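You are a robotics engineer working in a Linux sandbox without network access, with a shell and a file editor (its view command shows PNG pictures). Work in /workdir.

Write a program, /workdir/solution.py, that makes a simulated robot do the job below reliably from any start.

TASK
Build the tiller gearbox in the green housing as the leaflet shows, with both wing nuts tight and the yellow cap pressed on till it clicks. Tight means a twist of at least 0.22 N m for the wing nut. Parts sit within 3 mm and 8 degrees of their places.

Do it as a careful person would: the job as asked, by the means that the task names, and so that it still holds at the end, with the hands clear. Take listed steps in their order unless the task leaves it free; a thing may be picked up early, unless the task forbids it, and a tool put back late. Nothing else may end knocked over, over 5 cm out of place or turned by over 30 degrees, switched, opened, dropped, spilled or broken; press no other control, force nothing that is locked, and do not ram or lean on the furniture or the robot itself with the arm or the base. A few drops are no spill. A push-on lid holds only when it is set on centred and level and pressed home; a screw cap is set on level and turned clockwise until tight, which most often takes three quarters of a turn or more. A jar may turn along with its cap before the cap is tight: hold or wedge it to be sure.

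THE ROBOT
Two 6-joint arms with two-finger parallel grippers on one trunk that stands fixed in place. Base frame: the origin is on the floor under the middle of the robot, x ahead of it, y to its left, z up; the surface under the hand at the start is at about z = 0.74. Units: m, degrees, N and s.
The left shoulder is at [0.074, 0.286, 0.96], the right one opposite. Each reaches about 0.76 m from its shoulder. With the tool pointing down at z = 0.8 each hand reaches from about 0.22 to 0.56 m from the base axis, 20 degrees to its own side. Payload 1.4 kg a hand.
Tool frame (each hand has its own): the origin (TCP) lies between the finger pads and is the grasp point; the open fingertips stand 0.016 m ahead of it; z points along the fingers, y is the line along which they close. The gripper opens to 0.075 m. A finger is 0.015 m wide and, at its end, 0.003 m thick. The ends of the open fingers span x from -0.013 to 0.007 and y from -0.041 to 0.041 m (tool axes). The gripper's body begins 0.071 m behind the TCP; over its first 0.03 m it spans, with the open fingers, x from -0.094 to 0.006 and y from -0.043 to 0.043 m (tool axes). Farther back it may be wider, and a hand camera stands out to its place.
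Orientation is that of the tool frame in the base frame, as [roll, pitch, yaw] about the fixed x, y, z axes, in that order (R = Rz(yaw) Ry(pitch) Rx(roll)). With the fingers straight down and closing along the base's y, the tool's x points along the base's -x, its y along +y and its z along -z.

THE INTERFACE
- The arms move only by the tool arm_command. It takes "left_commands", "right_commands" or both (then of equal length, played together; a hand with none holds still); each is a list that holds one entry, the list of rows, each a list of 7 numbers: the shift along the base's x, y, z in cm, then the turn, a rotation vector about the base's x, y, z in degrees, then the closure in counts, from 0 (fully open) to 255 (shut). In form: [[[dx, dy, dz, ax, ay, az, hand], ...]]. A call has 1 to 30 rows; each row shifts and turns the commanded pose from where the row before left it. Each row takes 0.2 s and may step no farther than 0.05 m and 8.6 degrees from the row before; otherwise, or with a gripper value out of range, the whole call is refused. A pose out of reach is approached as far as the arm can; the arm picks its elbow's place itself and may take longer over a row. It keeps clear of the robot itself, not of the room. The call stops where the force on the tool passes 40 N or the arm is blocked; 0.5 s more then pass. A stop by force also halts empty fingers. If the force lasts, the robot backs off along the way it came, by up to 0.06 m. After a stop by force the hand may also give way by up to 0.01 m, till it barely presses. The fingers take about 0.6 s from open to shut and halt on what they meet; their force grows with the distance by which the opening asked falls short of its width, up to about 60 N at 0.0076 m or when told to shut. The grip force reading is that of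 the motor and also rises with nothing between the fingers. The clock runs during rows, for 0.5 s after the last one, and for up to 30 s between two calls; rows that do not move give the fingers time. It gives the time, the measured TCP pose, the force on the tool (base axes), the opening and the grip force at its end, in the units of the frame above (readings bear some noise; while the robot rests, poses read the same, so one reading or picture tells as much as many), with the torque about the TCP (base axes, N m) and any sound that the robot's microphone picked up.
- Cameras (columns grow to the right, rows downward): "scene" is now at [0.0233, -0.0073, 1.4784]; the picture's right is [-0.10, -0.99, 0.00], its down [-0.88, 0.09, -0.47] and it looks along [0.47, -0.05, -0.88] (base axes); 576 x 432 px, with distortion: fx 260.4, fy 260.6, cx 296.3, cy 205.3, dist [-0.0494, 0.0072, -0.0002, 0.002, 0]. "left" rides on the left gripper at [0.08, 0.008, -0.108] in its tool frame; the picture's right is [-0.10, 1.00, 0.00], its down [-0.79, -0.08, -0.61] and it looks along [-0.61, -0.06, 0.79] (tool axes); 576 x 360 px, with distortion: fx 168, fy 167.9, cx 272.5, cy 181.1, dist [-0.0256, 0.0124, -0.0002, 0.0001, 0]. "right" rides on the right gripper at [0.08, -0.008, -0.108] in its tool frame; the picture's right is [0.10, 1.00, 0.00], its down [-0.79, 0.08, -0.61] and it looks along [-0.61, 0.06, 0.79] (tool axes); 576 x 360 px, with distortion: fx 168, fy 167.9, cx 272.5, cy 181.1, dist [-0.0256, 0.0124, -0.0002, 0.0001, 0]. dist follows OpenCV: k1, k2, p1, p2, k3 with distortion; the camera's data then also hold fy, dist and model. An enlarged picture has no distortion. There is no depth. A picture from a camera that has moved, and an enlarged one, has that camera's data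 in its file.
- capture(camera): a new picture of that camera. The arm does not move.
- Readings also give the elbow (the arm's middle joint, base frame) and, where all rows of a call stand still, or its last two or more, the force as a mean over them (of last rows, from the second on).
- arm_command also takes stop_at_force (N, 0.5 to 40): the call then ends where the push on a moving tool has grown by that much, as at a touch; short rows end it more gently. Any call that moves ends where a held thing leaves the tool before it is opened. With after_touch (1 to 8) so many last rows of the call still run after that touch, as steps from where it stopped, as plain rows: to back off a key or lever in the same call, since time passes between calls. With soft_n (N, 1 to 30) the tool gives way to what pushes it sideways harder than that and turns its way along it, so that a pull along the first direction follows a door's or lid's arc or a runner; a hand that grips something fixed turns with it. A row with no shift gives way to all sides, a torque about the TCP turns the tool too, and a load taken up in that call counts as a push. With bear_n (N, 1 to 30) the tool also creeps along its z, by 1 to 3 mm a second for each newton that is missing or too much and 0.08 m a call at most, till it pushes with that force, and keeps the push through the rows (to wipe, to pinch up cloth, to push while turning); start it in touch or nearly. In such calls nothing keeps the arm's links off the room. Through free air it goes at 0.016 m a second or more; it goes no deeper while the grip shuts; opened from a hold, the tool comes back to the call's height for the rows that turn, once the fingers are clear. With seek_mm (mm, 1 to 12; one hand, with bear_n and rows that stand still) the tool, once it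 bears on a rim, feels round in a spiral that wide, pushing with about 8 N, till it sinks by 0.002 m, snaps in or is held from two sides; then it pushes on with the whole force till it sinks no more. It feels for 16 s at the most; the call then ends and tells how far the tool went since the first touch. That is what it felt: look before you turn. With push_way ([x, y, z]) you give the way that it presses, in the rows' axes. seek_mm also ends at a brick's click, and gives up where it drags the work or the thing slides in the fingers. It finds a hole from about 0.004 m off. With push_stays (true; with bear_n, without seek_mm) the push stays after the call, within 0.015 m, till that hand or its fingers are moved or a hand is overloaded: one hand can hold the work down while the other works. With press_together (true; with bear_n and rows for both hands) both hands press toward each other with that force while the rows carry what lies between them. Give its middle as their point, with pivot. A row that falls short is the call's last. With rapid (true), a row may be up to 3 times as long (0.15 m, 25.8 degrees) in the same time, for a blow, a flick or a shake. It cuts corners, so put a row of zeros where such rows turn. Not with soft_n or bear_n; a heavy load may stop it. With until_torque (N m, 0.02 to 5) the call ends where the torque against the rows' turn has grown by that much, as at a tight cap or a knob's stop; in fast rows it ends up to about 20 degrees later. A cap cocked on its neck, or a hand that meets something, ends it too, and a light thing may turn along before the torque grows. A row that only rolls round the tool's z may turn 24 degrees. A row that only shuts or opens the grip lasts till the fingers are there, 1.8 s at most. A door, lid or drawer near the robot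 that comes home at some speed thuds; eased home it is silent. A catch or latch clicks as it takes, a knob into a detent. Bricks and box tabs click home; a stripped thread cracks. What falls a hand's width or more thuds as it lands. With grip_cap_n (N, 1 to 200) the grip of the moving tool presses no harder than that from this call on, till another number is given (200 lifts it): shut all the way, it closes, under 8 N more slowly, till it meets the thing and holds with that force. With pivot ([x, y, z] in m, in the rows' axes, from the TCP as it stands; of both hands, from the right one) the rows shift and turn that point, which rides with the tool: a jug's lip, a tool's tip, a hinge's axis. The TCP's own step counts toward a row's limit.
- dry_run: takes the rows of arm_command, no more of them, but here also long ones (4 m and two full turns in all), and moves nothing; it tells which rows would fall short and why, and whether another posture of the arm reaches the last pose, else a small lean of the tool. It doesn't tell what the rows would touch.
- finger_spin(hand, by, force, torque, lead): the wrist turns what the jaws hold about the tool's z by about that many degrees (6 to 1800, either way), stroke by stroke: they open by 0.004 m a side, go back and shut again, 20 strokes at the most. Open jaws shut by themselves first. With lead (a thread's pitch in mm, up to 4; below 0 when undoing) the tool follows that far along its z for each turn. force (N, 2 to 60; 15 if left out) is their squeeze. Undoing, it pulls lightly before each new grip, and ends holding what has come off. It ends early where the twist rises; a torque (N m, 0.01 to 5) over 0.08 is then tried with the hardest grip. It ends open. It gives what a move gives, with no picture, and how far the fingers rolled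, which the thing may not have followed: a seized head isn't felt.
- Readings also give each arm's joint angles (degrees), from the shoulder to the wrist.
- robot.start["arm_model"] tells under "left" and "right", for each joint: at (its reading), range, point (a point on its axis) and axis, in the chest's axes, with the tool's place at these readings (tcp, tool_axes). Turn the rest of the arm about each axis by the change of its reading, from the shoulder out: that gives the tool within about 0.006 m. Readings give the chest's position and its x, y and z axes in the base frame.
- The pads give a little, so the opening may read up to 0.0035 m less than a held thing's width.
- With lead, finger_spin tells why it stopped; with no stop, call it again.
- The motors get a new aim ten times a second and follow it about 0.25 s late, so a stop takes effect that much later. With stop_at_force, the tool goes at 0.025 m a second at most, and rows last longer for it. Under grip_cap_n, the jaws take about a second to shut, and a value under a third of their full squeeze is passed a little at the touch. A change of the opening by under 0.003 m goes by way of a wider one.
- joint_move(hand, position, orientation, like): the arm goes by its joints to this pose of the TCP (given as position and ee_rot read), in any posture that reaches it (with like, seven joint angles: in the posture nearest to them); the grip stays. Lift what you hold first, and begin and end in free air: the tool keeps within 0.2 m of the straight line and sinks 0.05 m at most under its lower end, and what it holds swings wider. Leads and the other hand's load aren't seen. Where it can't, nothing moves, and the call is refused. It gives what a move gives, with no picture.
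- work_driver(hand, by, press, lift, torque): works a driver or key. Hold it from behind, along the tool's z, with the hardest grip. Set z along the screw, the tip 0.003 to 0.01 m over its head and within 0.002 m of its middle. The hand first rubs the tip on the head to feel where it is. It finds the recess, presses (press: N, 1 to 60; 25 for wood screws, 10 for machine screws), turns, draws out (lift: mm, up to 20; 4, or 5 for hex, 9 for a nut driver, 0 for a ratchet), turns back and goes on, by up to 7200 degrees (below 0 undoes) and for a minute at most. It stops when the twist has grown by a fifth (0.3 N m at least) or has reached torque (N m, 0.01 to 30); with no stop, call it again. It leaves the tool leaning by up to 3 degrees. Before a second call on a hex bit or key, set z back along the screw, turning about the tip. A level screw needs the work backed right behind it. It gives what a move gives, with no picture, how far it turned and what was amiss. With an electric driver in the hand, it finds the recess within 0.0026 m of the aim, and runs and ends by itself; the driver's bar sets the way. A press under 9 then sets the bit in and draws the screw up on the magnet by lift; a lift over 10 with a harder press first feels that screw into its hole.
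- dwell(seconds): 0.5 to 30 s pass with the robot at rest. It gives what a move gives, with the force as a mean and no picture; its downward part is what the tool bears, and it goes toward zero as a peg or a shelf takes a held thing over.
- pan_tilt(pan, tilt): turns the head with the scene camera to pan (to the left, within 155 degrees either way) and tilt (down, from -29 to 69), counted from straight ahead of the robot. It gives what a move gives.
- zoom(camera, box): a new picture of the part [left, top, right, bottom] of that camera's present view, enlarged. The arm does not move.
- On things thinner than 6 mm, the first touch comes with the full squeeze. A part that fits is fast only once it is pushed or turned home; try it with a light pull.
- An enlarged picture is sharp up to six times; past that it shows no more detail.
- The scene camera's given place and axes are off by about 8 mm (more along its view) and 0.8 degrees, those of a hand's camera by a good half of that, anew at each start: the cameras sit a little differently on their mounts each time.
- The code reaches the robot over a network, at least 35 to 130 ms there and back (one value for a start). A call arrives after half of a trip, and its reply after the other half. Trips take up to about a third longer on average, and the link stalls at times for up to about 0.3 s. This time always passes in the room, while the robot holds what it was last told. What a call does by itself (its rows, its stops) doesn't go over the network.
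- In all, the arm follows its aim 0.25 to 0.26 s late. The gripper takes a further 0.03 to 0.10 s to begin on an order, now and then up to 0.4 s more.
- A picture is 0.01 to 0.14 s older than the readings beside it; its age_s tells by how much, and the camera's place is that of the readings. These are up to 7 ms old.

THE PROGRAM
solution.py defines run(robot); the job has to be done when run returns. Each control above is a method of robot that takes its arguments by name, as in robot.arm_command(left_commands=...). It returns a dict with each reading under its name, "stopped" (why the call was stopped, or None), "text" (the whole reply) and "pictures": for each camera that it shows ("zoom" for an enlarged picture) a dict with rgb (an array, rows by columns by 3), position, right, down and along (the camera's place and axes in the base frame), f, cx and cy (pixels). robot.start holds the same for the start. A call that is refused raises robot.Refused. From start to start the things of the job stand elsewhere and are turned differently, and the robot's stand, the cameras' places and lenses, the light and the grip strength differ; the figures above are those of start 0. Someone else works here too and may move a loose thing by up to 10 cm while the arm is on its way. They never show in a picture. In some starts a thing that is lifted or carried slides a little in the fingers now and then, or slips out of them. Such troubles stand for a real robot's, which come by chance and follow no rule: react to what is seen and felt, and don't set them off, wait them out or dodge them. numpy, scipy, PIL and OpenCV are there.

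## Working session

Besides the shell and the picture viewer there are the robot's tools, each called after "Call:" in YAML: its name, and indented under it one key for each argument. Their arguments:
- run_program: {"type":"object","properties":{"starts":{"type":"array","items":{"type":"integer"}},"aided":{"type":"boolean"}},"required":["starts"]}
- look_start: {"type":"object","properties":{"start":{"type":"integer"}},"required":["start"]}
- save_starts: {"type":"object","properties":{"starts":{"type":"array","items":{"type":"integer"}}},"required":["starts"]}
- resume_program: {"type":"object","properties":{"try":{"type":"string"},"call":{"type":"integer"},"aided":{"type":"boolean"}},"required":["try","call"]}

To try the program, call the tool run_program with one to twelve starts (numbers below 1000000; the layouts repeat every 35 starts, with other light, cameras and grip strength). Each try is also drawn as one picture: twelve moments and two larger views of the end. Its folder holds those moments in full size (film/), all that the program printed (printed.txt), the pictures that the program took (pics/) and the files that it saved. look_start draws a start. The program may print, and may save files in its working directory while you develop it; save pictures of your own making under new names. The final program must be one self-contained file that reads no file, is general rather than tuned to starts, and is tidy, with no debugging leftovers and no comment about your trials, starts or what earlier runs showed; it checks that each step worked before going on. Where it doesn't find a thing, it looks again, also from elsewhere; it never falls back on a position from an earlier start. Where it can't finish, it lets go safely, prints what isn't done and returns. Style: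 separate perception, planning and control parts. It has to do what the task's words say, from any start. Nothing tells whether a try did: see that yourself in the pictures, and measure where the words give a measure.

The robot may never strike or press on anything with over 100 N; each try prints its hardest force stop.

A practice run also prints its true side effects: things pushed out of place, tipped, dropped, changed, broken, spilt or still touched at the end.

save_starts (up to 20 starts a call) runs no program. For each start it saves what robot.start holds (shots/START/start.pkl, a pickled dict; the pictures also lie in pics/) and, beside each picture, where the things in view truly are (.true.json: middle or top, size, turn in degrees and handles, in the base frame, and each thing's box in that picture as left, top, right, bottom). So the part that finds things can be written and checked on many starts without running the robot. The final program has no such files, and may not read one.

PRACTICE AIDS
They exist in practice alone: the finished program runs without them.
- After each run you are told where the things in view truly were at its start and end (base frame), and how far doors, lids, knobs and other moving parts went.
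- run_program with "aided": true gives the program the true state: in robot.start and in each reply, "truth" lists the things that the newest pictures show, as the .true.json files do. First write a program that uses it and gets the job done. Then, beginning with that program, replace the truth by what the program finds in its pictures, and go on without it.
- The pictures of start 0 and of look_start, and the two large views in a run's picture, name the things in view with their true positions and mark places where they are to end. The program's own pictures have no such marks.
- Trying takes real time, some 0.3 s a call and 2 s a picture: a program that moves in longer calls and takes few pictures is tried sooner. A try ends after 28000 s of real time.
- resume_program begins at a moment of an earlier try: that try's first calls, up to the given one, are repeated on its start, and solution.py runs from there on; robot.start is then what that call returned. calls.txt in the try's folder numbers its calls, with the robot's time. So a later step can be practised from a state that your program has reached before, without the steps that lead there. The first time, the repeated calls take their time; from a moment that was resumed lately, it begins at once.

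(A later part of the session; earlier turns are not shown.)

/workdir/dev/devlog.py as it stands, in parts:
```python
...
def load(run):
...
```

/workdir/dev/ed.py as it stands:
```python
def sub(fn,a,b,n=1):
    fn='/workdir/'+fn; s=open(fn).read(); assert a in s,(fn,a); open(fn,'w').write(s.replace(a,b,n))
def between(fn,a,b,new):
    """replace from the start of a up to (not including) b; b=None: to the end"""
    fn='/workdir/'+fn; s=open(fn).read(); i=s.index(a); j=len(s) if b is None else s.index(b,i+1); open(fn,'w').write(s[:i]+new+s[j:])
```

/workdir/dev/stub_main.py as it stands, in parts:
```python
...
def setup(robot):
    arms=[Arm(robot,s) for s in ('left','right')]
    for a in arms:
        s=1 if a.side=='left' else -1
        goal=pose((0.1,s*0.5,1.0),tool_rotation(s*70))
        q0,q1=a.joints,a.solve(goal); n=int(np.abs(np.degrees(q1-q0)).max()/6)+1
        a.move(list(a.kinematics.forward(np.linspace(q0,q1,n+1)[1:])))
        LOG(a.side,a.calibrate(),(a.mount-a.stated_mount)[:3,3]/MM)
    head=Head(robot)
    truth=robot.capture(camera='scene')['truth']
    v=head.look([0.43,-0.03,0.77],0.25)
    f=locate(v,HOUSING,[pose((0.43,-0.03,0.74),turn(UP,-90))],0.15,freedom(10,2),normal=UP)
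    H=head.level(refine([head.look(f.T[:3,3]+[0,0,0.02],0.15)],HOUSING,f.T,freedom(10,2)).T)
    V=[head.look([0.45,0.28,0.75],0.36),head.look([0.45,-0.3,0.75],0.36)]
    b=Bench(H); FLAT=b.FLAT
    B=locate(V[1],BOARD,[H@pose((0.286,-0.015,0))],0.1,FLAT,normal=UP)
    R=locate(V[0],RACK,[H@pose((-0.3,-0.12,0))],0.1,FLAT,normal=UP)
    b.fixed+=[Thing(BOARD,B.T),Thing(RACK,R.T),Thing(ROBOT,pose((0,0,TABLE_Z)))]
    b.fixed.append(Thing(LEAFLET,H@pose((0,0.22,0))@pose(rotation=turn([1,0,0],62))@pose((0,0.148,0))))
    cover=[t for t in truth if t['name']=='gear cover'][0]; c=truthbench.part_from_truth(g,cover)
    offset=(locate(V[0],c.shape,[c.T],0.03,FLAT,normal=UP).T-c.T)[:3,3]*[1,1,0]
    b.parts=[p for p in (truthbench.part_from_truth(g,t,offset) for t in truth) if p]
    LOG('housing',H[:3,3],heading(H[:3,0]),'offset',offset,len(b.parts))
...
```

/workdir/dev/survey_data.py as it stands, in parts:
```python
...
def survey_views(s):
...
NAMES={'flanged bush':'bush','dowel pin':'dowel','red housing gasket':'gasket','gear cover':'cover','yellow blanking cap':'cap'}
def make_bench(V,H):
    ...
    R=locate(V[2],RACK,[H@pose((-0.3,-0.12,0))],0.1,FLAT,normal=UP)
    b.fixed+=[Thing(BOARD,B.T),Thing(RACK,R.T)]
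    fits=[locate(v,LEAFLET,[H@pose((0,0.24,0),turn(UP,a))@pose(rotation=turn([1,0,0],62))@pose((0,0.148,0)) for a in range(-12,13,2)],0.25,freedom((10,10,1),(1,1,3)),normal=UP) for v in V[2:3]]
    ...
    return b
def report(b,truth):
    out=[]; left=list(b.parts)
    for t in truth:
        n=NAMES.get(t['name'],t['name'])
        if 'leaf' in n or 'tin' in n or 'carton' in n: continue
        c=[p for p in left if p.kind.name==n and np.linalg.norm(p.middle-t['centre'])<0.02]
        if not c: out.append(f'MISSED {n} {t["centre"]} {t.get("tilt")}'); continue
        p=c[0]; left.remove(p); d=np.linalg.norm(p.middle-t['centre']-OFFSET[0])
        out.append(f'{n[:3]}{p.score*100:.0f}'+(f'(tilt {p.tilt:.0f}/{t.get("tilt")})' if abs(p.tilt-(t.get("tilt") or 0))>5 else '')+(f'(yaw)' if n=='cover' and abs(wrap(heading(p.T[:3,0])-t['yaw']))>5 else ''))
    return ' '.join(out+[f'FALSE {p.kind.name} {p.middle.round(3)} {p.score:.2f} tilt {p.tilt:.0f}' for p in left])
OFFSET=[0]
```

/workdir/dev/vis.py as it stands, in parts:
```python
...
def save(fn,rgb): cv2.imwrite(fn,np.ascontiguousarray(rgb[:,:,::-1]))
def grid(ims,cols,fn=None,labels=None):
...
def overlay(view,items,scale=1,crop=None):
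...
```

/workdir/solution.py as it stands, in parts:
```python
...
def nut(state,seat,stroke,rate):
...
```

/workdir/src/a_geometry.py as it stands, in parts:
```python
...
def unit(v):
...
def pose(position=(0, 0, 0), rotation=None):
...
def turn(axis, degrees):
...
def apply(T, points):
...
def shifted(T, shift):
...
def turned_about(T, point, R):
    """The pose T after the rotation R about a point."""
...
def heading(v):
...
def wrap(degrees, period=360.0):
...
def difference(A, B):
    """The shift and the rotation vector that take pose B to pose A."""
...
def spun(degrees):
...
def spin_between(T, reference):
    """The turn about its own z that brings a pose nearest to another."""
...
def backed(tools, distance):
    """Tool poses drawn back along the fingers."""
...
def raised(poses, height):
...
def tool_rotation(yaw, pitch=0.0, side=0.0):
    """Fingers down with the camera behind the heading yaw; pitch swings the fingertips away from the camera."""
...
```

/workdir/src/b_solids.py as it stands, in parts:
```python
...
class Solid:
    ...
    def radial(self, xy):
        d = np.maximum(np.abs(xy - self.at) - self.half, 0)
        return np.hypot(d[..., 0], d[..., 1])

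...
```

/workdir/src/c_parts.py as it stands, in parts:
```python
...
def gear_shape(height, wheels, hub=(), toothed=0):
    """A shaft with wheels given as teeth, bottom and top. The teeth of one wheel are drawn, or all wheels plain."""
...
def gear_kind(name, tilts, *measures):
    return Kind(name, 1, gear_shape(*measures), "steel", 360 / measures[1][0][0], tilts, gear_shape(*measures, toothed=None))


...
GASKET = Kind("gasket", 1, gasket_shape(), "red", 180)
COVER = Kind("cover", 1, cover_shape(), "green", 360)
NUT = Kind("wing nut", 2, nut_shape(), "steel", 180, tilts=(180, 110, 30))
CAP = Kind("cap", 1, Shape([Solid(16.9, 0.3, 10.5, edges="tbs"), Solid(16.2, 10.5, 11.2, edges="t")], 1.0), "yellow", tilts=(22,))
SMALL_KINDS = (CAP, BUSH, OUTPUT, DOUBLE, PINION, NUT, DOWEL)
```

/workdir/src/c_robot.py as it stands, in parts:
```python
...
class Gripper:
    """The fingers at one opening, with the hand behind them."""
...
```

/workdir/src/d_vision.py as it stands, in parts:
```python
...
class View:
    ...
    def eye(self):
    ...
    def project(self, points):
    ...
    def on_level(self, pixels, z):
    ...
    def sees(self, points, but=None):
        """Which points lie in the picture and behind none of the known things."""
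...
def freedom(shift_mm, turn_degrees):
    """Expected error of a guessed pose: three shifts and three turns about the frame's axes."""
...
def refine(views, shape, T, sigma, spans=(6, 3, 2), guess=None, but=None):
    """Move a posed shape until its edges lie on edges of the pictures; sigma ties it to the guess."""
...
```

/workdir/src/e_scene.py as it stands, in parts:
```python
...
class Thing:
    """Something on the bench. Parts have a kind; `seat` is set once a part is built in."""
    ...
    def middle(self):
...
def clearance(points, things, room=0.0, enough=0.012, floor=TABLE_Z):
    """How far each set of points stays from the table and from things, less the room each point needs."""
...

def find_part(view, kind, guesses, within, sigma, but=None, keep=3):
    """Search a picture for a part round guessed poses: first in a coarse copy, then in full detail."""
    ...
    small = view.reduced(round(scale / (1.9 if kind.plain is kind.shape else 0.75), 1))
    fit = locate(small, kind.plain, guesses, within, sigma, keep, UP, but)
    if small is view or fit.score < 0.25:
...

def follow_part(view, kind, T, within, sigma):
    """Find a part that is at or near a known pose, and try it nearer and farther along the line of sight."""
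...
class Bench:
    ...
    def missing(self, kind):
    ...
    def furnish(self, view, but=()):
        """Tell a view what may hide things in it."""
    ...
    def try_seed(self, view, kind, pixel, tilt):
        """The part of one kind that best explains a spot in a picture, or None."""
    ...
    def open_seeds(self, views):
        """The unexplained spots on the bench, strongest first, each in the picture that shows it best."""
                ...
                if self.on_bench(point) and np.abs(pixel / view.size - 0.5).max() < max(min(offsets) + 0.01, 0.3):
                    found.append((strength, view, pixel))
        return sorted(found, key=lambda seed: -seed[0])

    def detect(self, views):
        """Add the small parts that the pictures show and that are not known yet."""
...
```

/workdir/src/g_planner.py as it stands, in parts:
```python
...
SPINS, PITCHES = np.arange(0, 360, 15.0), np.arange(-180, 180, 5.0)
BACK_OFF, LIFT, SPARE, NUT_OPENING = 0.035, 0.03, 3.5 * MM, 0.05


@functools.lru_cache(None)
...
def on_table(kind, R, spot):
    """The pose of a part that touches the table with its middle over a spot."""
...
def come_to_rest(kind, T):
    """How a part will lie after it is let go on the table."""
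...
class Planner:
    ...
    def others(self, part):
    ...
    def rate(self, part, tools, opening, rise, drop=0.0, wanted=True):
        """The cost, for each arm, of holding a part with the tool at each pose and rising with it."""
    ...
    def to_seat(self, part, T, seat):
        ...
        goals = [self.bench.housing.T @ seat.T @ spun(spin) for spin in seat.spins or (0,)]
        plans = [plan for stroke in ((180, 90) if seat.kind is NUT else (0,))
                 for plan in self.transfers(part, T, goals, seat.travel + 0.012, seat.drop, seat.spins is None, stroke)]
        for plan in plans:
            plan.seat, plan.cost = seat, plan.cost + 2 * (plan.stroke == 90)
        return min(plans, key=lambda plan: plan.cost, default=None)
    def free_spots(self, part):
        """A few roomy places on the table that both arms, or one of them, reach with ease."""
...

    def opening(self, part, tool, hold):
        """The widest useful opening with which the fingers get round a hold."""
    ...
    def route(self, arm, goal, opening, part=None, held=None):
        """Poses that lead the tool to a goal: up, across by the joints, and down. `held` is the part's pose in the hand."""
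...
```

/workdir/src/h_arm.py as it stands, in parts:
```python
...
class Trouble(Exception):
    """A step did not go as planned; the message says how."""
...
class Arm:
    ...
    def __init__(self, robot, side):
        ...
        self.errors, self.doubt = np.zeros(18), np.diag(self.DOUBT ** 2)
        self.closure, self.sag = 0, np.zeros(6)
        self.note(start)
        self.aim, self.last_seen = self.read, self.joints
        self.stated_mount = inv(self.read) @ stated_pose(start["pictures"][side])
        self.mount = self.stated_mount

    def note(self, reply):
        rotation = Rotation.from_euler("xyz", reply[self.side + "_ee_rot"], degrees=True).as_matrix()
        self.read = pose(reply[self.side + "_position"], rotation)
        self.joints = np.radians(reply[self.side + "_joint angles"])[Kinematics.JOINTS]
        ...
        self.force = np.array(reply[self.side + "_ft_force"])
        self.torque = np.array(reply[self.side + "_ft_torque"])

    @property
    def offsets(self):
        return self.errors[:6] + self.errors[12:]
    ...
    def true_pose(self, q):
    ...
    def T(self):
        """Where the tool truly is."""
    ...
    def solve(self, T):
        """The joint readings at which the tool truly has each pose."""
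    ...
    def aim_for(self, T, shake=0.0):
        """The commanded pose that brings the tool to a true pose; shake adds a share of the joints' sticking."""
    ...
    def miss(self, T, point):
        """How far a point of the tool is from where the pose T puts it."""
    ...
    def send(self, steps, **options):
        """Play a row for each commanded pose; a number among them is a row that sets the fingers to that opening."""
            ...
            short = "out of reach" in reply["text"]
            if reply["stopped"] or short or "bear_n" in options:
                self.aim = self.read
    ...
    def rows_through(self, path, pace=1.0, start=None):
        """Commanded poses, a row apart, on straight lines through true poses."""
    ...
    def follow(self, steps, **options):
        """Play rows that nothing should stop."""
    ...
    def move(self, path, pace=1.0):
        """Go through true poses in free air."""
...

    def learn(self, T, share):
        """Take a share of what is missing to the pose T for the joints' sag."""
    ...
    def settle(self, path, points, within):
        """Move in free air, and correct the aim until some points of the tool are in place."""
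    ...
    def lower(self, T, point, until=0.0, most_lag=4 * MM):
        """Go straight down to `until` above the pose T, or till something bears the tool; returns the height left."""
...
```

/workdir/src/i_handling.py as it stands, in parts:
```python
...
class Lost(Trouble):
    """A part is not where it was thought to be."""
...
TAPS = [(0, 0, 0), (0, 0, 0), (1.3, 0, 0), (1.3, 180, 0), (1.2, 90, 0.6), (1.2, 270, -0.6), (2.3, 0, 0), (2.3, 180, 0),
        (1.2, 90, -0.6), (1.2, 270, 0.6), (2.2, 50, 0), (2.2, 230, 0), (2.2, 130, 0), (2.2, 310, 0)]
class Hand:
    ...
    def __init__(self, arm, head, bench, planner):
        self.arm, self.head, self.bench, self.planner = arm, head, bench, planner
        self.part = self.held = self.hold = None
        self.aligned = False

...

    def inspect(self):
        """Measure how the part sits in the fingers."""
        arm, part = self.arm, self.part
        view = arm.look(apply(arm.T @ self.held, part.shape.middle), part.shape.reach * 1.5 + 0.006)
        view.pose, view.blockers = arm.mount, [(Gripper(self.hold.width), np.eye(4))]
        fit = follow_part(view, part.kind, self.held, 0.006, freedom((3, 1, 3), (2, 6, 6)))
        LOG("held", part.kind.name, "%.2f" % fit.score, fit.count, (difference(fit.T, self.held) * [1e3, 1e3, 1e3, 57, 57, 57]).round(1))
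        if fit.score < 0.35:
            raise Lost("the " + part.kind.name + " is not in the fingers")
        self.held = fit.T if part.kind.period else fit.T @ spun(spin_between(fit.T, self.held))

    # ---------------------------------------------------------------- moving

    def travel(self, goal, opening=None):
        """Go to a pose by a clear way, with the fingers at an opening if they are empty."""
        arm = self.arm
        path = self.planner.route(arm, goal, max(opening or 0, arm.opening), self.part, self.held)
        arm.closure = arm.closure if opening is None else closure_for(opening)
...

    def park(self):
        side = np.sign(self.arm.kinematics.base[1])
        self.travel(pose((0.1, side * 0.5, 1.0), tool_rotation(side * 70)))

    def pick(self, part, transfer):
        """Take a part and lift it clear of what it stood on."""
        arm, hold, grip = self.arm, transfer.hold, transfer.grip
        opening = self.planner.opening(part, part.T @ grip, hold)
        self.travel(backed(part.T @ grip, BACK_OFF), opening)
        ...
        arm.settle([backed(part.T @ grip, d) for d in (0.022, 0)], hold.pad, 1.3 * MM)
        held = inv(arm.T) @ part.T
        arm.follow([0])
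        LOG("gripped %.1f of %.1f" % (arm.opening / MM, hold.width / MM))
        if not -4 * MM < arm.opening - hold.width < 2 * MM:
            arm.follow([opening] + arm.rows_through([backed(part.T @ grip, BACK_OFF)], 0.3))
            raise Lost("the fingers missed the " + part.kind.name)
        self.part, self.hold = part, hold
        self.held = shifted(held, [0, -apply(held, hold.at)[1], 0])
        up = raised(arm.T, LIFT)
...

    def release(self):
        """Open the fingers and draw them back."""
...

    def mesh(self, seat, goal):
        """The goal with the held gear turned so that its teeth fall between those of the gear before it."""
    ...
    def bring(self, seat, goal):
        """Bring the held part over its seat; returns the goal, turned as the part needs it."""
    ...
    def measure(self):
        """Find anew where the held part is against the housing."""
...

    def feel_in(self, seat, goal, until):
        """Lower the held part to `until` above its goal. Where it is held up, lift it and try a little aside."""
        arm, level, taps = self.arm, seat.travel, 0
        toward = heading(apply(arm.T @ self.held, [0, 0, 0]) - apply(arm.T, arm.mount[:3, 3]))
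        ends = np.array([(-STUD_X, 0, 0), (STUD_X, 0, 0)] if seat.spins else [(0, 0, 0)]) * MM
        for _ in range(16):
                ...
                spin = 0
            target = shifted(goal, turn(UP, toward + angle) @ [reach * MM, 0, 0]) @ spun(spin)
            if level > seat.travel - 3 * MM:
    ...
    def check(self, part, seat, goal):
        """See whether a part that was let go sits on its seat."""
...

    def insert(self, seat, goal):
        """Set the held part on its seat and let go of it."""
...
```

```bash
cd /workdir; python3 - <<'E'
import sys; sys.path.insert(0,'dev')
from ed import *
# planner
sub('src/g_planner.py','for stroke in ((180, 90) if seat.kind is NUT else (0,))','for stroke in ((LONG_STROKE, SHORT_STROKE) if seat.kind is NUT else (0,))')
sub('src/g_planner.py','2 * (plan.stroke == 90)','2 * (plan.stroke == SHORT_STROKE)')
sub('src/g_planner.py','3.5 * MM, 0.05\n','3.5 * MM, 0.05\nLONG_STROKE, SHORT_STROKE = 195, 120\n')
sub('src/g_planner.py','''    def opening(self, part, tool, hold):''','''    def resting_place(self, arm, part, held, source):
        """Where a part can be put down as it sits in the hand: where it came from, or on a free spot."""
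        kind, angles = part.kind, np.arange(0, 360, 30)
        tilt = 0 if kind.plain is kind.shape else kind.tilts[0]
        goals = [on_table(kind, turn(UP, a) @ turn([0, 1, 0], tilt) @ turn(UP, spin), spot)
                 for spot in self.free_spots(part) for a in angles for spin in (angles if tilt else [0])]
        goals = [T for T in goals if clearance(apply(T, kind.skin), self.others(part), floor=0) > 0.008]
        if kind in (GASKET, COVER) or not goals:
            return source
        costs = self.rate(part, np.array(goals) @ inv(held), arm.opening + 2 * SPARE, LIFT, 2 * MM)[self.arms.index(arm)]
        return goals[costs.argmin()] if np.isfinite(costs.min()) else source

    def opening(self, part, tool, hold):''')
# arm
sub('src/h_arm.py','''        self.closure, self.sag = 0, np.zeros(6)
''','''        self.closure, self.sag, self.heard = 0, np.zeros(6), ""
''')
sub('src/h_arm.py','''        self.torque = np.array(reply[self.side + "_ft_torque"])
''','''        self.torque = np.array(reply[self.side + "_ft_torque"])
        self.heard += str(reply.get("heard") or "")
        if reply.get("heard") or reply.get("stopped"): LOG("HEARD", reply.get("heard"), str(reply.get("stopped"))[:90])
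''')
sub('src/h_arm.py','''if reply["stopped"] or short or "bear_n" in options:''','''if reply["stopped"] or short:''')
between('src/i_handling.py','    def inspect(self):','    # ---------------------------------------------------------------- moving','''    def inspect(self):
        """Measure how the part sits in the fingers; it may have slid or swung between the pads."""
        arm, part, sigma = self.arm, self.part, freedom((3, 1, 3), (2, 6, 6))
        view = arm.look(apply(arm.T @ self.held, part.shape.middle), part.shape.reach * 1.5 + 0.006)
        view.pose, view.blockers = arm.mount, [(Gripper(self.hold.width), np.eye(4))]
        fit = follow_part(view, part.kind, self.held, 0.006, sigma)
        if fit.score < 0.47:
            step = min(np.degrees(5 * MM / part.shape.reach), 10)
            swung = [turned_about(self.held, self.hold.pad, turn([0, 1, 0], k * step)) for k in range(-5, 6)]
            fit = max(fit, find_part(view, part.kind, swung, 0.012, sigma, normal=None), key=lambda f: f.score)
        LOG("held", part.kind.name, "%.2f" % fit.score, fit.count, (difference(fit.T, self.held) * [1e3, 1e3, 1e3, 57, 57, 57]).round(1))
        if fit.score < 0.35:
            raise Trouble("the " + part.kind.name + " is not seen in the fingers")
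        self.held = fit.T if part.kind.period else fit.T @ spun(spin_between(fit.T, self.held))

''')
sub('src/e_scene.py','def find_part(view, kind, guesses, within, sigma, but=None, keep=3):','def find_part(view, kind, guesses, within, sigma, but=None, keep=3, normal=UP):')
sub('src/e_scene.py','within, sigma, keep, UP, but)','within, sigma, keep, normal, but)')
sub('src/i_handling.py','''    def pick(self, part, transfer):
        """Take a part and lift it clear of what it stood on."""
        arm, hold, grip = self.arm, transfer.hold, transfer.grip
''','''    def pick(self, transfer):
        """Take a part and lift it clear of what it stood on."""
        arm, part, hold, grip = self.arm, transfer.part, transfer.hold, transfer.grip
''')
sub('src/i_handling.py','''        held = inv(arm.T) @ part.T
        arm.follow([0])
        LOG("gripped %.1f of %.1f" % (arm.opening / MM, hold.width / MM))
        if not -4 * MM''','''        held = inv(arm.T) @ part.T
        if np.linalg.norm(arm.miss(part.T @ grip, hold.pad)) < 5 * MM:
            arm.follow([0])
        LOG("gripped %.1f of %.1f" % (arm.opening / MM, hold.width / MM))
        if not -4 * MM''')
sub('src/i_handling.py','''            arm.follow([opening] + arm.rows_through([backed(part.T @ grip, BACK_OFF)], 0.3))
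''','''            self.back_off(opening)
''')
sub('src/i_handling.py','self.part, self.hold = part, hold\n','self.part, self.hold, self.source = part, hold, part.T\n')
sub('src/i_handling.py','self.part = self.held = self.hold = None\n        self.aligned','self.part = self.held = self.hold = self.source = None\n        self.aligned')
between('src/i_handling.py','    def release(self):','    def mesh(','''    def back_off(self, opening):
        """Stop pressing, open the fingers and draw them back."""
        arm, here = self.arm, self.arm.T
        arm.sag = np.zeros(6)
        eased = arm.rows_through([here], 0.3)
        arm.follow(eased + [opening] + arm.rows_through([backed(here, BACK_OFF)] * 2, 0.25, eased[-1]))

    def release(self):
        self.part.T, self.part = self.arm.T @ self.held, None
        self.back_off(self.hold.width + 2 * SPARE)

    def put_down(self, goal):
        """Lower the held part till it is borne, and let go of it."""
        arm, part = self.arm, self.part
        self.travel(raised(goal, LIFT) @ inv(self.held))
        arm.settle([raised(goal, 8 * MM) @ inv(self.held)], self.held[:3, 3], 2 * MM)
        arm.lower(goal @ inv(self.held), self.held[:3, 3], -8 * MM)
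        self.release()
        part.T = goal if goal is self.source else come_to_rest(part.kind, part.T)

''')
sub('src/i_handling.py','self.planner.route(arm, goal, max(opening or 0, arm.opening), self.part, self.held)','self.planner.route(arm, goal, max(opening or 0, arm.opening), self.part, self.part and self.held)')
between('src/i_handling.py','    def insert(self, seat, goal):',None,'''    def press_home(self):
        """Press the held part down ever harder until it clicks."""
        arm, aim = self.arm, self.arm.aim
        for depth in np.arange(8, 57, 8) * MM:
            clicked = "snap" in arm.heard
            arm.follow([raised(aim, -depth)])
            LOG("press", depth / MM, arm.force)
            if clicked:
                return
        raise Trouble("the " + self.part.kind.name + " does not click")

    def insert(self, seat, goal, stroke):
        """Set the held part on its seat, fasten it if it needs that, and let go of it."""
        part, goal = self.part, self.bring(seat, goal)
        if seat.kind is NUT:
            goal = NutTurner(self, goal, stroke).screw_on(seat)
        else:
            self.arm.heard = ""
            self.feel_in(seat, goal, seat.drop)
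            if seat.kind is CAP:
                self.press_home()
            self.release()
        self.check(part, seat, goal)


class NutTurner:
    """Turns a wing nut down its stud, stroke by stroke. Angles run clockwise from where the hand sets the nut on."""

    REST, LEAD, TORQUE = 7.5 * MM, 1.25 * MM, 0.3

    def __init__(self, hand, goal, stroke):
        self.hand, self.arm, self.nut, self.goal = hand, hand.arm, hand.part, goal
        self.long_end = 187 if stroke == LONG_STROKE else 97
        self.angle = self.turned = 0.0

    @property
    def place(self):
        """The nut's pose on the stud if it had sunk as far as it has, but not turned."""
        return raised(self.goal, max(self.REST - self.LEAD * self.turned / 360, 0))

    def tool(self, angle, rise=0.0):
        return raised(self.place, rise) @ spun(-angle) @ inv(self.hand.held)

    def swing(self, end, rise, most=20, **options):
        """Swing the hand about the stud, by `most` degrees a row; tells whether the twist stopped it."""
        arm = self.arm
        q = arm.solve(np.array([self.tool(angle) for angle in np.linspace(self.angle, end, 13)]))
        travel = np.degrees(np.abs(np.diff(np.nan_to_num(q), axis=0)).sum(0)) / [5, 5, 5, 7, 7, 20]
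        angles = np.linspace(self.angle, end, 2 + int(max(*travel, abs(end - self.angle) / most)))
        fingers = [options.pop("opening")] if "opening" in options else []
        first, *rest = [arm.aim_for(self.tool(angle, rise)) for angle in angles]
        stopped = arm.send([first] + fingers + rest, rapid=True, **options)["stopped"]
        self.angle = angles.mean() + spin_between(arm.T, self.tool(angles.mean()), self.hand.held)
        LOG("swing to %.0f: %.0f" % (end, self.angle), "turned %.0f" % self.turned, "w %.1f" % (arm.opening / MM), (arm.miss(self.tool(self.angle), self.hand.held[:3, 3]) / MM).round(1), arm.force, arm.torque)
        if stopped and "torque" not in stopped:
            raise Trouble("the arm was stopped: " + stopped)
        return bool(stopped)

    def twist(self, end, opening, most=20):
        """Grip the nut and turn it; tells whether it went tight."""
        start = self.angle
        tight = self.swing(end, -2.5 * MM, most, opening=opening, until_torque=self.TORQUE)
        self.turned += self.angle - start
        return tight

    def look(self):
        """Correct the count of turns by how the wings stand; returns by how much the nut lagged."""
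        expected, sigma = self.place @ spun(-self.turned), freedom((3, 3, 1.5), (2, 2, 10))
        view = self.hand.bench.furnish(self.arm.look(apply(expected, NUT.shape.middle), 0.035), [self.nut])
        for spins in ((0, 10), np.arange(0, 180, 12)):
            fit = max((refine([view], NUT.shape, expected @ spun(spin), sigma, (8, 5, 3, 2)) for spin in spins),
                      key=lambda f: f.score)
            if fit.score > 0.45:
                break
        lag = wrap(spin_between(expected, fit.T) - 60, 180) + 60
        LOG("   nut %.2f" % fit.score, ((fit.T[:3, 3] - self.goal[:3, 3]) / MM).round(1), "lag %.0f" % lag)
        if fit.score < 0.3:
            raise Lost("the wing nut is not on its stud")
        self.turned -= lag
        self.nut.T = self.place @ spun(-self.turned)
        return lag

    def start_thread(self, seat):
        """Set the held nut on the stud and give it a first stroke; a light pull tells whether it has caught."""
        arm, hand = self.arm, self.hand
        for reach, angle, _ in TAPS[:8]:
            target = shifted(self.goal, hand.aside(reach, angle))
            arm.settle([raised(target, seat.travel + 3.5 * MM) @ inv(hand.held)], hand.held[:3, 3], 0.9 * MM)
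            hand.measure()
            arm.lower(target @ inv(hand.held), hand.held[:3, 3], 2 * MM)
            self.angle = self.turned = 0.0
            cocked = self.twist(self.long_end, 0, 12)
            low = arm.T[2, 3]
            arm.place([self.tool(self.angle, 0.012)])
            LOG("pull: rose %.1f" % ((arm.T[2, 3] - low) / MM), arm.force)
            if arm.T[2, 3] - low < 6 * MM and not cocked:
                return
            self.swing(0, 0.012)
        raise Trouble("the " + seat.name + " does not catch on its thread")

    def run_down(self):
        """Turn the nut on till a slow stroke with the full squeeze finds it tight."""
        skew, snug = heading(inv(self.hand.held)[:3, 1]) - 90, False
        for _ in range(70):
            start, by_hub = (skew + self.turned) % 90, (skew + self.turned) % 180 < 90
            self.swing(start, MM, opening=NUT_OPENING)
            lag = self.look()
            if abs(lag) > 9:
                snug |= lag > 25
            elif not snug:
                snug = self.twist(self.long_end, 0) if by_hub else self.twist(97, 0.033)
            elif self.twist(start + 30, 0, 2.5):
                return
            else:
                snug = False
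        raise Trouble("the wing nut does not go tight")

    def screw_on(self, seat):
        """Returns the nut's pose when it is tight."""
        self.start_thread(seat)
        self.hand.part = None
        self.run_down()
        self.hand.back_off(NUT_OPENING)
        return self.goal @ spun(-self.turned)
''')
sub('src/i_handling.py','spin_between(arm.T, self.tool(angles.mean()), self.hand.held)','spin_between(arm.T @ self.hand.held, self.goal @ spun(-angles.mean()))')
sub('src/i_handling.py','''        toward = heading(apply(arm.T @ self.held, [0, 0, 0]) - apply(arm.T, arm.mount[:3, 3]))
''','')
sub('src/i_handling.py','shifted(goal, turn(UP, toward + angle) @ [reach * MM, 0, 0]) @ spun(spin)','shifted(goal, self.aside(reach, angle)) @ spun(spin)')
sub('src/i_handling.py','''    def feel_in(self''','''    def aside(self, reach, angle):
        """A level shift by some mm, at an angle to the camera's line of sight to the held part."""
        sight = self.arm.T[:3, :3] @ (self.held[:3, 3] - self.arm.mount[:3, 3])
        return turn(UP, heading(sight) + angle) @ [reach * MM, 0, 0]

    def feel_in(self''')
E
grep -n "def stated_pose" -A3 src/d_vision.py; python3 - <<'E'
import sys; sys.path.insert(0,'/workdir/dev')
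from devlog import load
L=load('/workdir/runs/019_start3'); print([k for k in L[239][3].keys()]); print(L[239][3]['text'][:900])
E
```

```text
144:def stated_pose(picture):
145-    u, _, vt = np.linalg.svd(np.c_[picture["right"], picture["down"], picture["along"]])
146-    return pose(picture["position"], u @ vt)
147-
['stopped', 'text', 't', 'left_position', 'left_ee_rot', 'left_ft_force', 'left_ft_torque', 'left_gripper_width', 'left_grip_force', 'left_joint angles', 'left_elbow', 'right_position', 'right_ee_rot', 'right_ft_force', 'right_ft_torque', 'right_gripper_width', 'right_grip_force', 'right_joint angles', 'right_elbow', "right joints allow a turn about the tool's z of", 'chest position', 'chest axes', 'head pan, tilt', 'heard', 'truth', 'pictures']
t: 453.8
left_position: [0.1018, 0.4958, 1.0018]
left_ee_rot: [-179.4, -1.4, -109.8]
left_ft_force: [-0.5, 1.0, -0.4]
left_ft_torque: [-0.03, -0.02, 0.01]
left_gripper_width: 0.0502
left_grip_force: 0.0
left_joint angles: [-76.9, -4.6, 0.0, 104.4, 81.8, 89.5, -6.7]
left_elbow: [0.0598, 0.2979, 1.2247]
right_position: [0.4166, 0.0391, 0.8376]
right_ee_rot: [175.6, 31.6, -138.6]
right_ft_force: [-3.6, -3.2, 10.1]
right_ft_torque: [-0.18, -0.06, 0.01]
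right_gripper_width: 0.0332
right_grip_force: 49.5
right_joint angles: [42.1, 36.2, 0.0, 93.0, 19.3, 86.0, 0.6]
right_elbow: [0.1908, -0.1807, 1.1725]
right joints allow a turn about the tool's z of: [120.0, -120.0]
chest position: [-0.0003, -0.0002, 0.9602]
chest axes: [[1.0, 0.0, 0.0003], [0.0, 1.0, 0.0001], [-0.0003, -0.0001, 1.0]]
head pan, tilt: [-0.1, 62.0]
heard: snap
```

```bash
cd /workdir; python3 - <<'E'
import sys; sys.path.insert(0,'dev')
from ed import *
between('src/i_handling.py','    def swing(self, end','    def look(self):','''    def swing(self, end, rise, opening=None, most=20, **options):
        """Set the fingers and swing the hand about the stud by `most` degrees a row; tells whether a twist stopped it."""
        arm = self.arm
        q = arm.solve(np.array([self.tool(angle) for angle in np.linspace(self.angle, end, 13)]))
        travel = np.degrees(np.abs(np.diff(np.nan_to_num(q), axis=0)).sum(0)) / [5, 5, 5, 7, 7, 20]
        angles = np.linspace(self.angle, end, 2 + int(max(*travel, abs(end - self.angle) / most)))
        steps = [] if opening is None else [arm.aim_for(self.tool(self.angle, MM)), opening]
        stopped = arm.send(steps + [arm.aim_for(self.tool(a, rise)) for a in angles[1:]], rapid=True, **options)["stopped"]
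        self.angle = angles.mean() + spin_between(arm.T @ self.hand.held, self.goal @ spun(-angles.mean()))
        LOG("swing to %.0f: %.0f" % (end, self.angle), "turned %.0f" % self.turned, "w %.1f" % (arm.opening / MM), (arm.miss(self.tool(self.angle), self.hand.held[:3, 3]) / MM).round(1), arm.force, arm.torque)
        if stopped and "torque" not in stopped:
            raise Trouble("the arm was stopped: " + stopped)
        return bool(stopped)

    def twist(self, end, opening, most=20, press=2.5 * MM):
        """Grip the nut and turn it; tells whether it went tight."""
        start = self.angle
        tight = self.swing(end, -press, opening, most, until_torque=self.TORQUE)
        self.turned += self.angle - start
        return tight

''')
sub('src/i_handling.py','cocked = self.twist(self.long_end, 0, 12)','cocked = self.twist(self.long_end, None, 12, 5 * MM)')
sub('src/i_handling.py','self.swing(start, MM, opening=NUT_OPENING)','self.swing(start, MM, NUT_OPENING)')
sub('src/i_handling.py','''    def park(self):
        side = np.sign(self.arm.kinematics.base[1])
        self.travel(pose((0.1, side * 0.5, 1.0), tool_rotation(side * 70)))
''','''    def park(self):
        if np.linalg.norm(self.arm.miss(self.arm.home, np.zeros(3))) > 0.04:
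            self.travel(self.arm.home)
''')
sub('src/h_arm.py','''        self.mount = self.stated_mount

''','''        self.mount = self.stated_mount
        outward = np.sign(self.kinematics.base[1])
        self.home = pose((0.1, outward * 0.5, 1.0), tool_rotation(outward * 70))

''')
sub('src/h_arm.py','''    def learn(self, T, share):''','''    def swing_home(self):
        """Go from the pose at the start, high over the table, to where the arm hides nothing."""
        ends = self.joints, self.solve(self.home)
        self.move(self.true_pose(np.linspace(*ends, 2 + int(np.degrees(np.abs(ends[1] - ends[0])).max() / 6))[1:]))

    def learn(self, T, share):''')
between('src/e_scene.py','    def detect(self, views):',None,'''    def add(self, part, share):
        """Take a part for real if it scores that share of a sure find, is still missing, and is not one that is known."""
        if part.score > share * part.kind.sure and self.missing(part.kind) > 0:
            if all(np.linalg.norm(other.middle - part.middle) > 0.009 for other in self.parts if other.kind is not GASKET):
                if clearance(apply(part.T, part.kind.skin), self.parts, floor=0) > -2.5 * MM:
                    self.parts.append(part)
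        return part in self.parts

    def detect(self, views):
        """Add the small parts that the pictures show and that are not known yet: upright ones first, then leaning ones."""
        doubtful = []
        for upright in (True, False):
            for view, pixel in self.open_seeds(views):
                if not self.furnish(view).sees(view.on_level(pixel, TABLE_Z + 0.012)[None] + 0.004 * unit(view.eye))[0]:
                    continue
                found = [self.try_seed(view, kind, pixel, tilt) for kind in SMALL_KINDS if self.missing(kind) > 0
                         for tilt in ((0,) if upright else kind.tilts)]
                found = sorted(filter(None, found), key=lambda part: -part.score / part.kind.sure)
                if found and not self.add(found[0], 1):
                    doubtful += found
        for part in sorted(doubtful, key=lambda part: -part.score / part.kind.sure):
            self.add(part, 0.75)
''')
sub('src/e_scene.py','''                    found.append((strength, view, pixel))
        return sorted(found, key=lambda seed: -seed[0])''','''                    found.append((strength, view, pixel))
        return [seed[1:] for seed in sorted(found, key=lambda seed: -seed[0])]''')
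sub('src/c_parts.py','gear_shape(*measures, toothed=None))','gear_shape(*measures, toothed=None), 0.5)')
sub('src/c_parts.py','tilts=(180, 110, 30))','tilts=(180, 110, 30), sure=0.48)')
E
(python3 dev/t1.py 0 1 2 3 4 5 > /tmp/a.txt 2>&1 &  python3 dev/t1.py 6 7 8 9 10 11 > /tmp/b.txt 2>&1; wait); cat /tmp/a.txt /tmp/b.txt
```

```text
0 9s 14s leaf 0.29 bus70 bus63 bus68 inp60 dou64 out64 dow66 dow69 gas76 cov73 win55 win48 cap72
1 5s 11s leaf 0.93 bus68 bus66 bus68 inp67 dou65 out57 dow69 dow67 gas72 cov72 win53 win50 cap67
2 9s 48s leaf 0.93 bus74 MISSED bush [0.521, -0.263, 0.76] 0 bus66 inp55 dou66 out50 MISSED dowel [0.376, -0.103, 0.76] 0 gas76 cov71 win50(tilt 21/0) win59 cap71 dow73 FALSE bush [ 0.529 -0.28   0.751] 0.63 tilt 0 FALSE dowel [0.252 0.34  0.745] 0.63 tilt 87
3 6s 12s leaf 0.86 bus67 bus69 bus69 inp68 dou65 out61 dow78 dow71 gas78 cov76 win59 win55 cap73
4 8s 20s leaf 0.85 bus67 MISSED bush [0.186, -0.138, 0.751] 0 bus64 inp58 dou68 out52 MISSED dowel [0.317, -0.218, 0.745] 90 gas72 cov70 win57 win58 cap70 MISSED dowel [0.429, -0.047, 0.76] 0 FALSE dowel [ 0.166 -0.656  0.745] 0.65 tilt 90 FALSE dowel [0.307 0.17  0.746] 0.55 tilt 83
5 6s 12s leaf 0.88 MISSED bush [0.254, -0.284, 0.76] 0 bus70 bus72 inp61 dou71 out60 dow61 MISSED dowel [0.327, -0.312, 0.761] 0 gas78 cov74 win58 win58 cap73 FALSE bush [ 0.256 -0.302  0.751] 0.68 tilt 2 FALSE dowel [ 0.331 -0.33   0.752] 0.59 tilt 0
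6 9s 8s leaf 0.93 bus71 bus69 bus67 inp61 dou62 out60 MISSED dowel [0.538, -0.451, 0.761] 0 dow71 gas75 cov74 win60 win54 cap75 FALSE dowel [ 0.55  -0.464  0.752] 0.72 tilt 1
7 6s 52s leaf 0.92 bus66 bus67 bus71 inp60 dou65 out53 dow72 dow67 gas70 cov70 MISSED wing nut [0.515, 0.059, 0.749] 0 win47 cap71 FALSE wing nut [ 0.133 -0.495  0.749] 0.48 tilt 179
8 8s 11s leaf 0.83 bus67 bus64 bus66 inp66 dou64 out57 dow65 gas74 cov69 win62 win57 cap70 dow56
9 7s 11s leaf 0.92 bus69 bus69 bus65 inp65 dou64 out60 dow69 dow75 gas78 cov73 win57 win57 cap71
10 8s 14s leaf 0.94 bus71 bus67 bus66 inp70 dou69 out59 dow70 dow73 gas75 cov71 win53 win58 cap70
11 8s 14s leaf 0.93 bus67 bus67 bus66 inp71 dou58 out58 dow80 dow73 gas73 cov73 win55 win58 MISSED cap [0.313, -0.337, 0.752] 23
```

```bash
cd /workdir; cat > dev/t1.py <<'E'
from survey_data import *
import time,pickle,os
for s in map(int,sys.argv[1:]):
    V,H,truth=survey_views(s); t0=time.time(); b=make_bench(V,H); t1=time.time()
    b.detect(V[4:]); t2=time.time()
    big=[(p.middle-t['centre']) for p in b.parts for t in truth if NAMES.get(t['name'],t['name'])==p.kind.name and p.kind in (COVER,PINION,OUTPUT,DOUBLE)]
    OFFSET[0]=np.median(big,axis=0)*[1,1,0]
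    text,bad=report(b,truth)
    print(s,f'{t1-t0:.0f}s {t2-t1:.0f}s leaf {b.fixed[-1].score:.2f}',text,flush=True)
    for k,p in enumerate(bad):
        v=min(V[4:],key=lambda v:np.abs(v.project(p)/v.size-0.5).max()); b.furnish(v)
        im=overlay(v,[(t.shape,t.T) for t in b.things],2); c=(v.project(p)*2).astype(int)
        for u in [px for vv,px in b.open_seeds(V[4:]) if vv is v]: cv2.circle(im,tuple((u*2).astype(int).tolist()),5,(255,0,0),1)
        im=cv2.copyMakeBorder(im,120,120,120,120,cv2.BORDER_CONSTANT)[max(c[1],0):c[1]+240,max(c[0],0):c[0]+240]
        if im.size: cv2.putText(im:=im.copy(),str(s),(3,14),0,0.5,(255,255,0),1); save(f'/workdir/view/d{s:02d}_{k}.png',im)
E
python3 - <<'E'
import sys; sys.path.insert(0,'/workdir/dev')
from ed import *
between('dev/survey_data.py','def report',None,'''def report(b,truth):
    out=[]; left=list(b.parts); bad=[]
    for t in truth:
        n=NAMES.get(t['name'],t['name'])
        if 'leaf' in n or 'tin' in n or 'carton' in n: continue
        at=np.array(t['centre'])+OFFSET[0]
        c=[p for p in left if p.kind.name==n and np.linalg.norm(p.middle-at)<0.015]
        if not c: out.append(f'MISSED {n} {t["centre"]} {t.get("tilt")}'); bad.append(at); continue
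        p=c[0]; left.remove(p); dz=(p.middle-at)[2]
        o=(f'(tilt {p.tilt:.0f}/{t.get("tilt")})' if abs(p.tilt-(t.get("tilt") or 0))>8 else '')+(f'(yaw)' if n=='cover' and abs(wrap(heading(p.T[:3,0])-t['yaw']))>5 else '')+(f'(dz {dz*1e3:.0f})' if abs(dz)>0.004 else '')
        if o: out.append(f'{n[:3]}{p.score*100:.0f}'+o); bad.append(at)
    return ' '.join(out+[f'FALSE {p.kind.name} {p.middle.round(3)} {p.score:.2f} tilt {p.tilt:.0f}' for p in left]),bad+[p.middle for p in left]
OFFSET=[0]
''')
E
rm -f view/*; (python3 dev/t1.py 2 5 6 > /tmp/a.txt 2>&1 &  python3 dev/t1.py 4 7 11 > /tmp/b.txt 2>&1; wait); cat /tmp/a.txt /tmp/b.txt; python3 tools/mont.py view/m.png 5 1 view/d*.png
```

```text
2 7s 38s leaf 0.93 bus63(dz -9) bus66(dz -9) inp55(dz -8) MISSED dowel [0.376, -0.103, 0.76] 0 win50(tilt 21/0) FALSE dowel [0.252 0.34  0.745] 0.63 tilt 87
5 6s 15s leaf 0.88 bus68(dz -9) out60(dz -8) dow59(dz -9) cap73(dz -8)
6 6s 8s leaf 0.93 bus69(dz -9) dou62(dz -8) out60(dz -8) dow72(dz -9) dow71(dz -9)
4 6s 15s leaf 0.85 bus67(dz -9) MISSED bush [0.186, -0.138, 0.751] 0 MISSED dowel [0.317, -0.218, 0.745] 90 MISSED dowel [0.429, -0.047, 0.76] 0 FALSE dowel [ 0.166 -0.656  0.745] 0.65 tilt 90 FALSE dowel [0.307 0.17  0.746] 0.55 tilt 83
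7 7s 40s leaf 0.92 bus66(dz -9) inp60(dz -8) dou65(dz -8) MISSED wing nut [0.515, 0.059, 0.749] 0 FALSE wing nut [ 0.133 -0.495  0.749] 0.48 tilt 179
11 5s 16s leaf 0.93 bus67(dz -9) bus67(dz -9) dow73(dz -9) MISSED cap [0.313, -0.337, 0.752] 23
```

View /workdir/view/m.png

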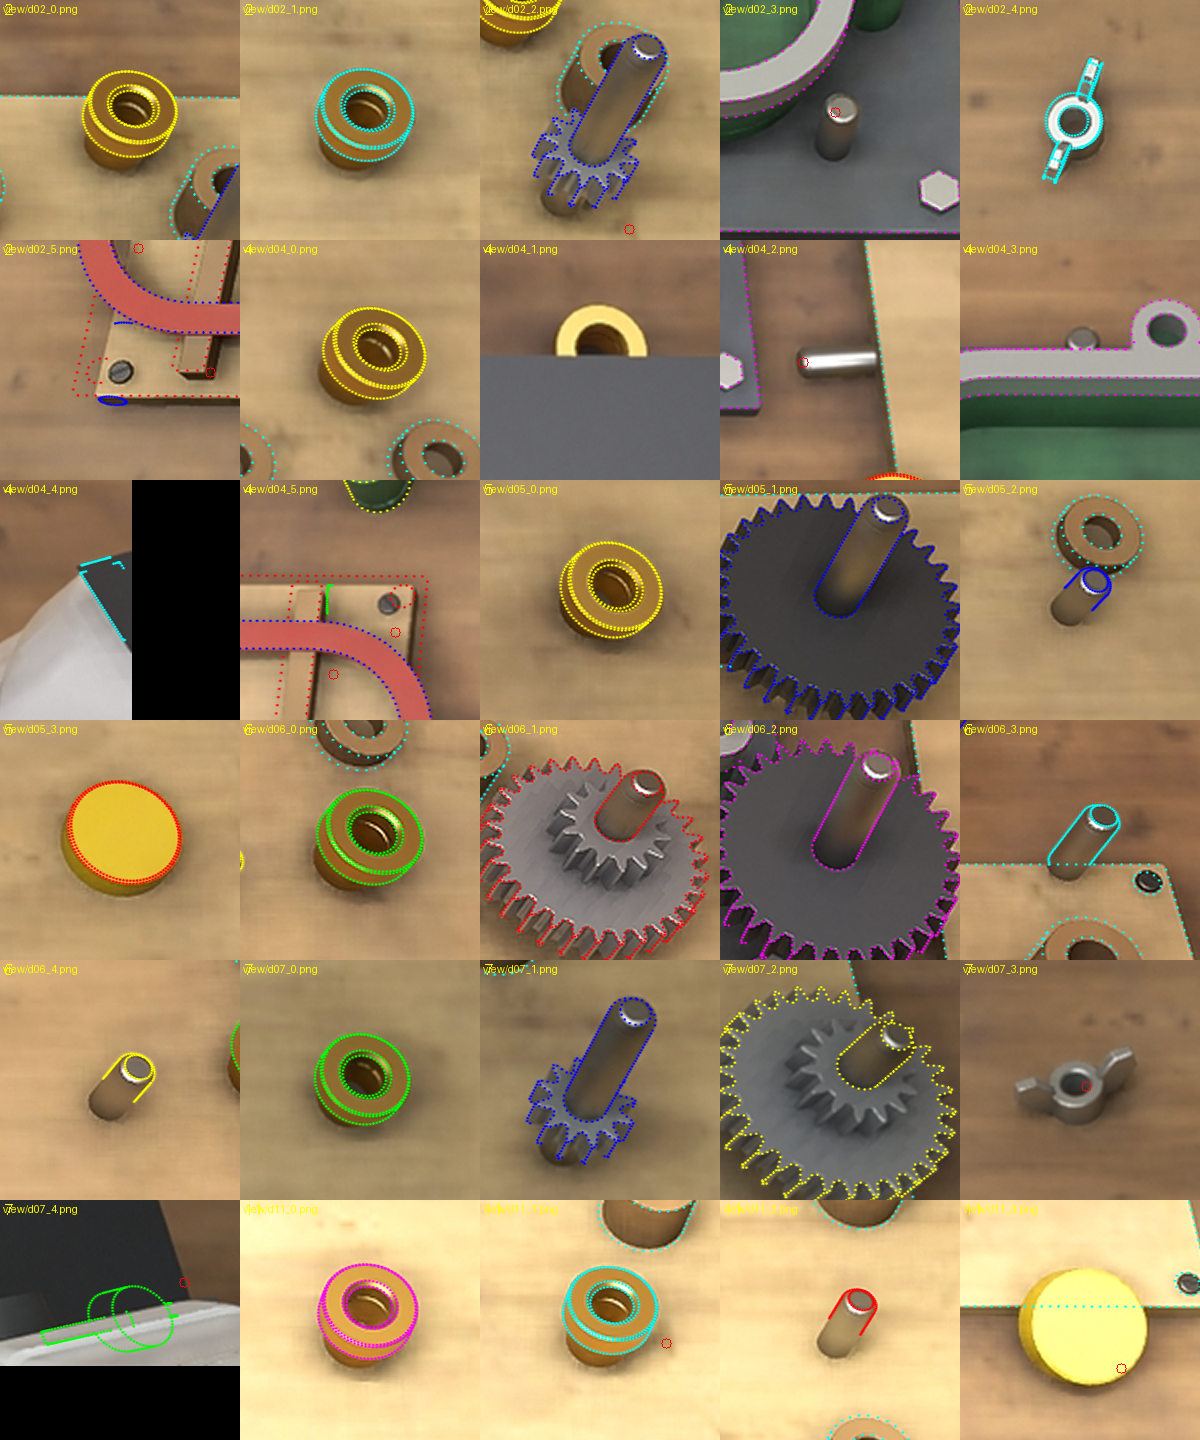

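```bash
cd /workdir; python3 - <<'E'
import sys; sys.path.insert(0,'/workdir/dev')
from ed import *
sub('src/b_solids.py','''        d = np.maximum(np.abs(xy - self.at) - self.half, 0)
        return np.hypot(d[..., 0], d[..., 1])''','''        x, y = np.abs(xy[..., 0] - self.at[0]) - self.half[0], np.abs(xy[..., 1] - self.at[1]) - self.half[1]
        return np.hypot(np.maximum(x, 0), np.maximum(y, 0)) + np.minimum(np.maximum(x, y), 0)''')
sub('dev/survey_data.py','Thing(RACK,R.T)]','Thing(RACK,R.T),Thing(ROBOT,pose((0,0,TABLE_Z)))]')
E
cat > dev/t7.py <<'E'
from survey_data import *
ims=[]
for s in (0,2,4):
    V,H,truth=survey_views(s); b=make_bench(V,H)
    R=b.fixed[2].T; v=min(V[4:],key=lambda v:np.abs(v.project(R[:3,3])/v.size-0.5).max())
    if s: ims.append(overlay(v,[(RACK,R)]))
    else: ims.append(overlay(V[2],[(t.shape,t.T) for t in b.things])); ims.append(overlay(V[3],[(t.shape,t.T) for t in b.things]))
grid(ims,2,'/workdir/view/m.png')
E
rm -f view/*; python3 dev/t7.py
```

```text
(no output)
```

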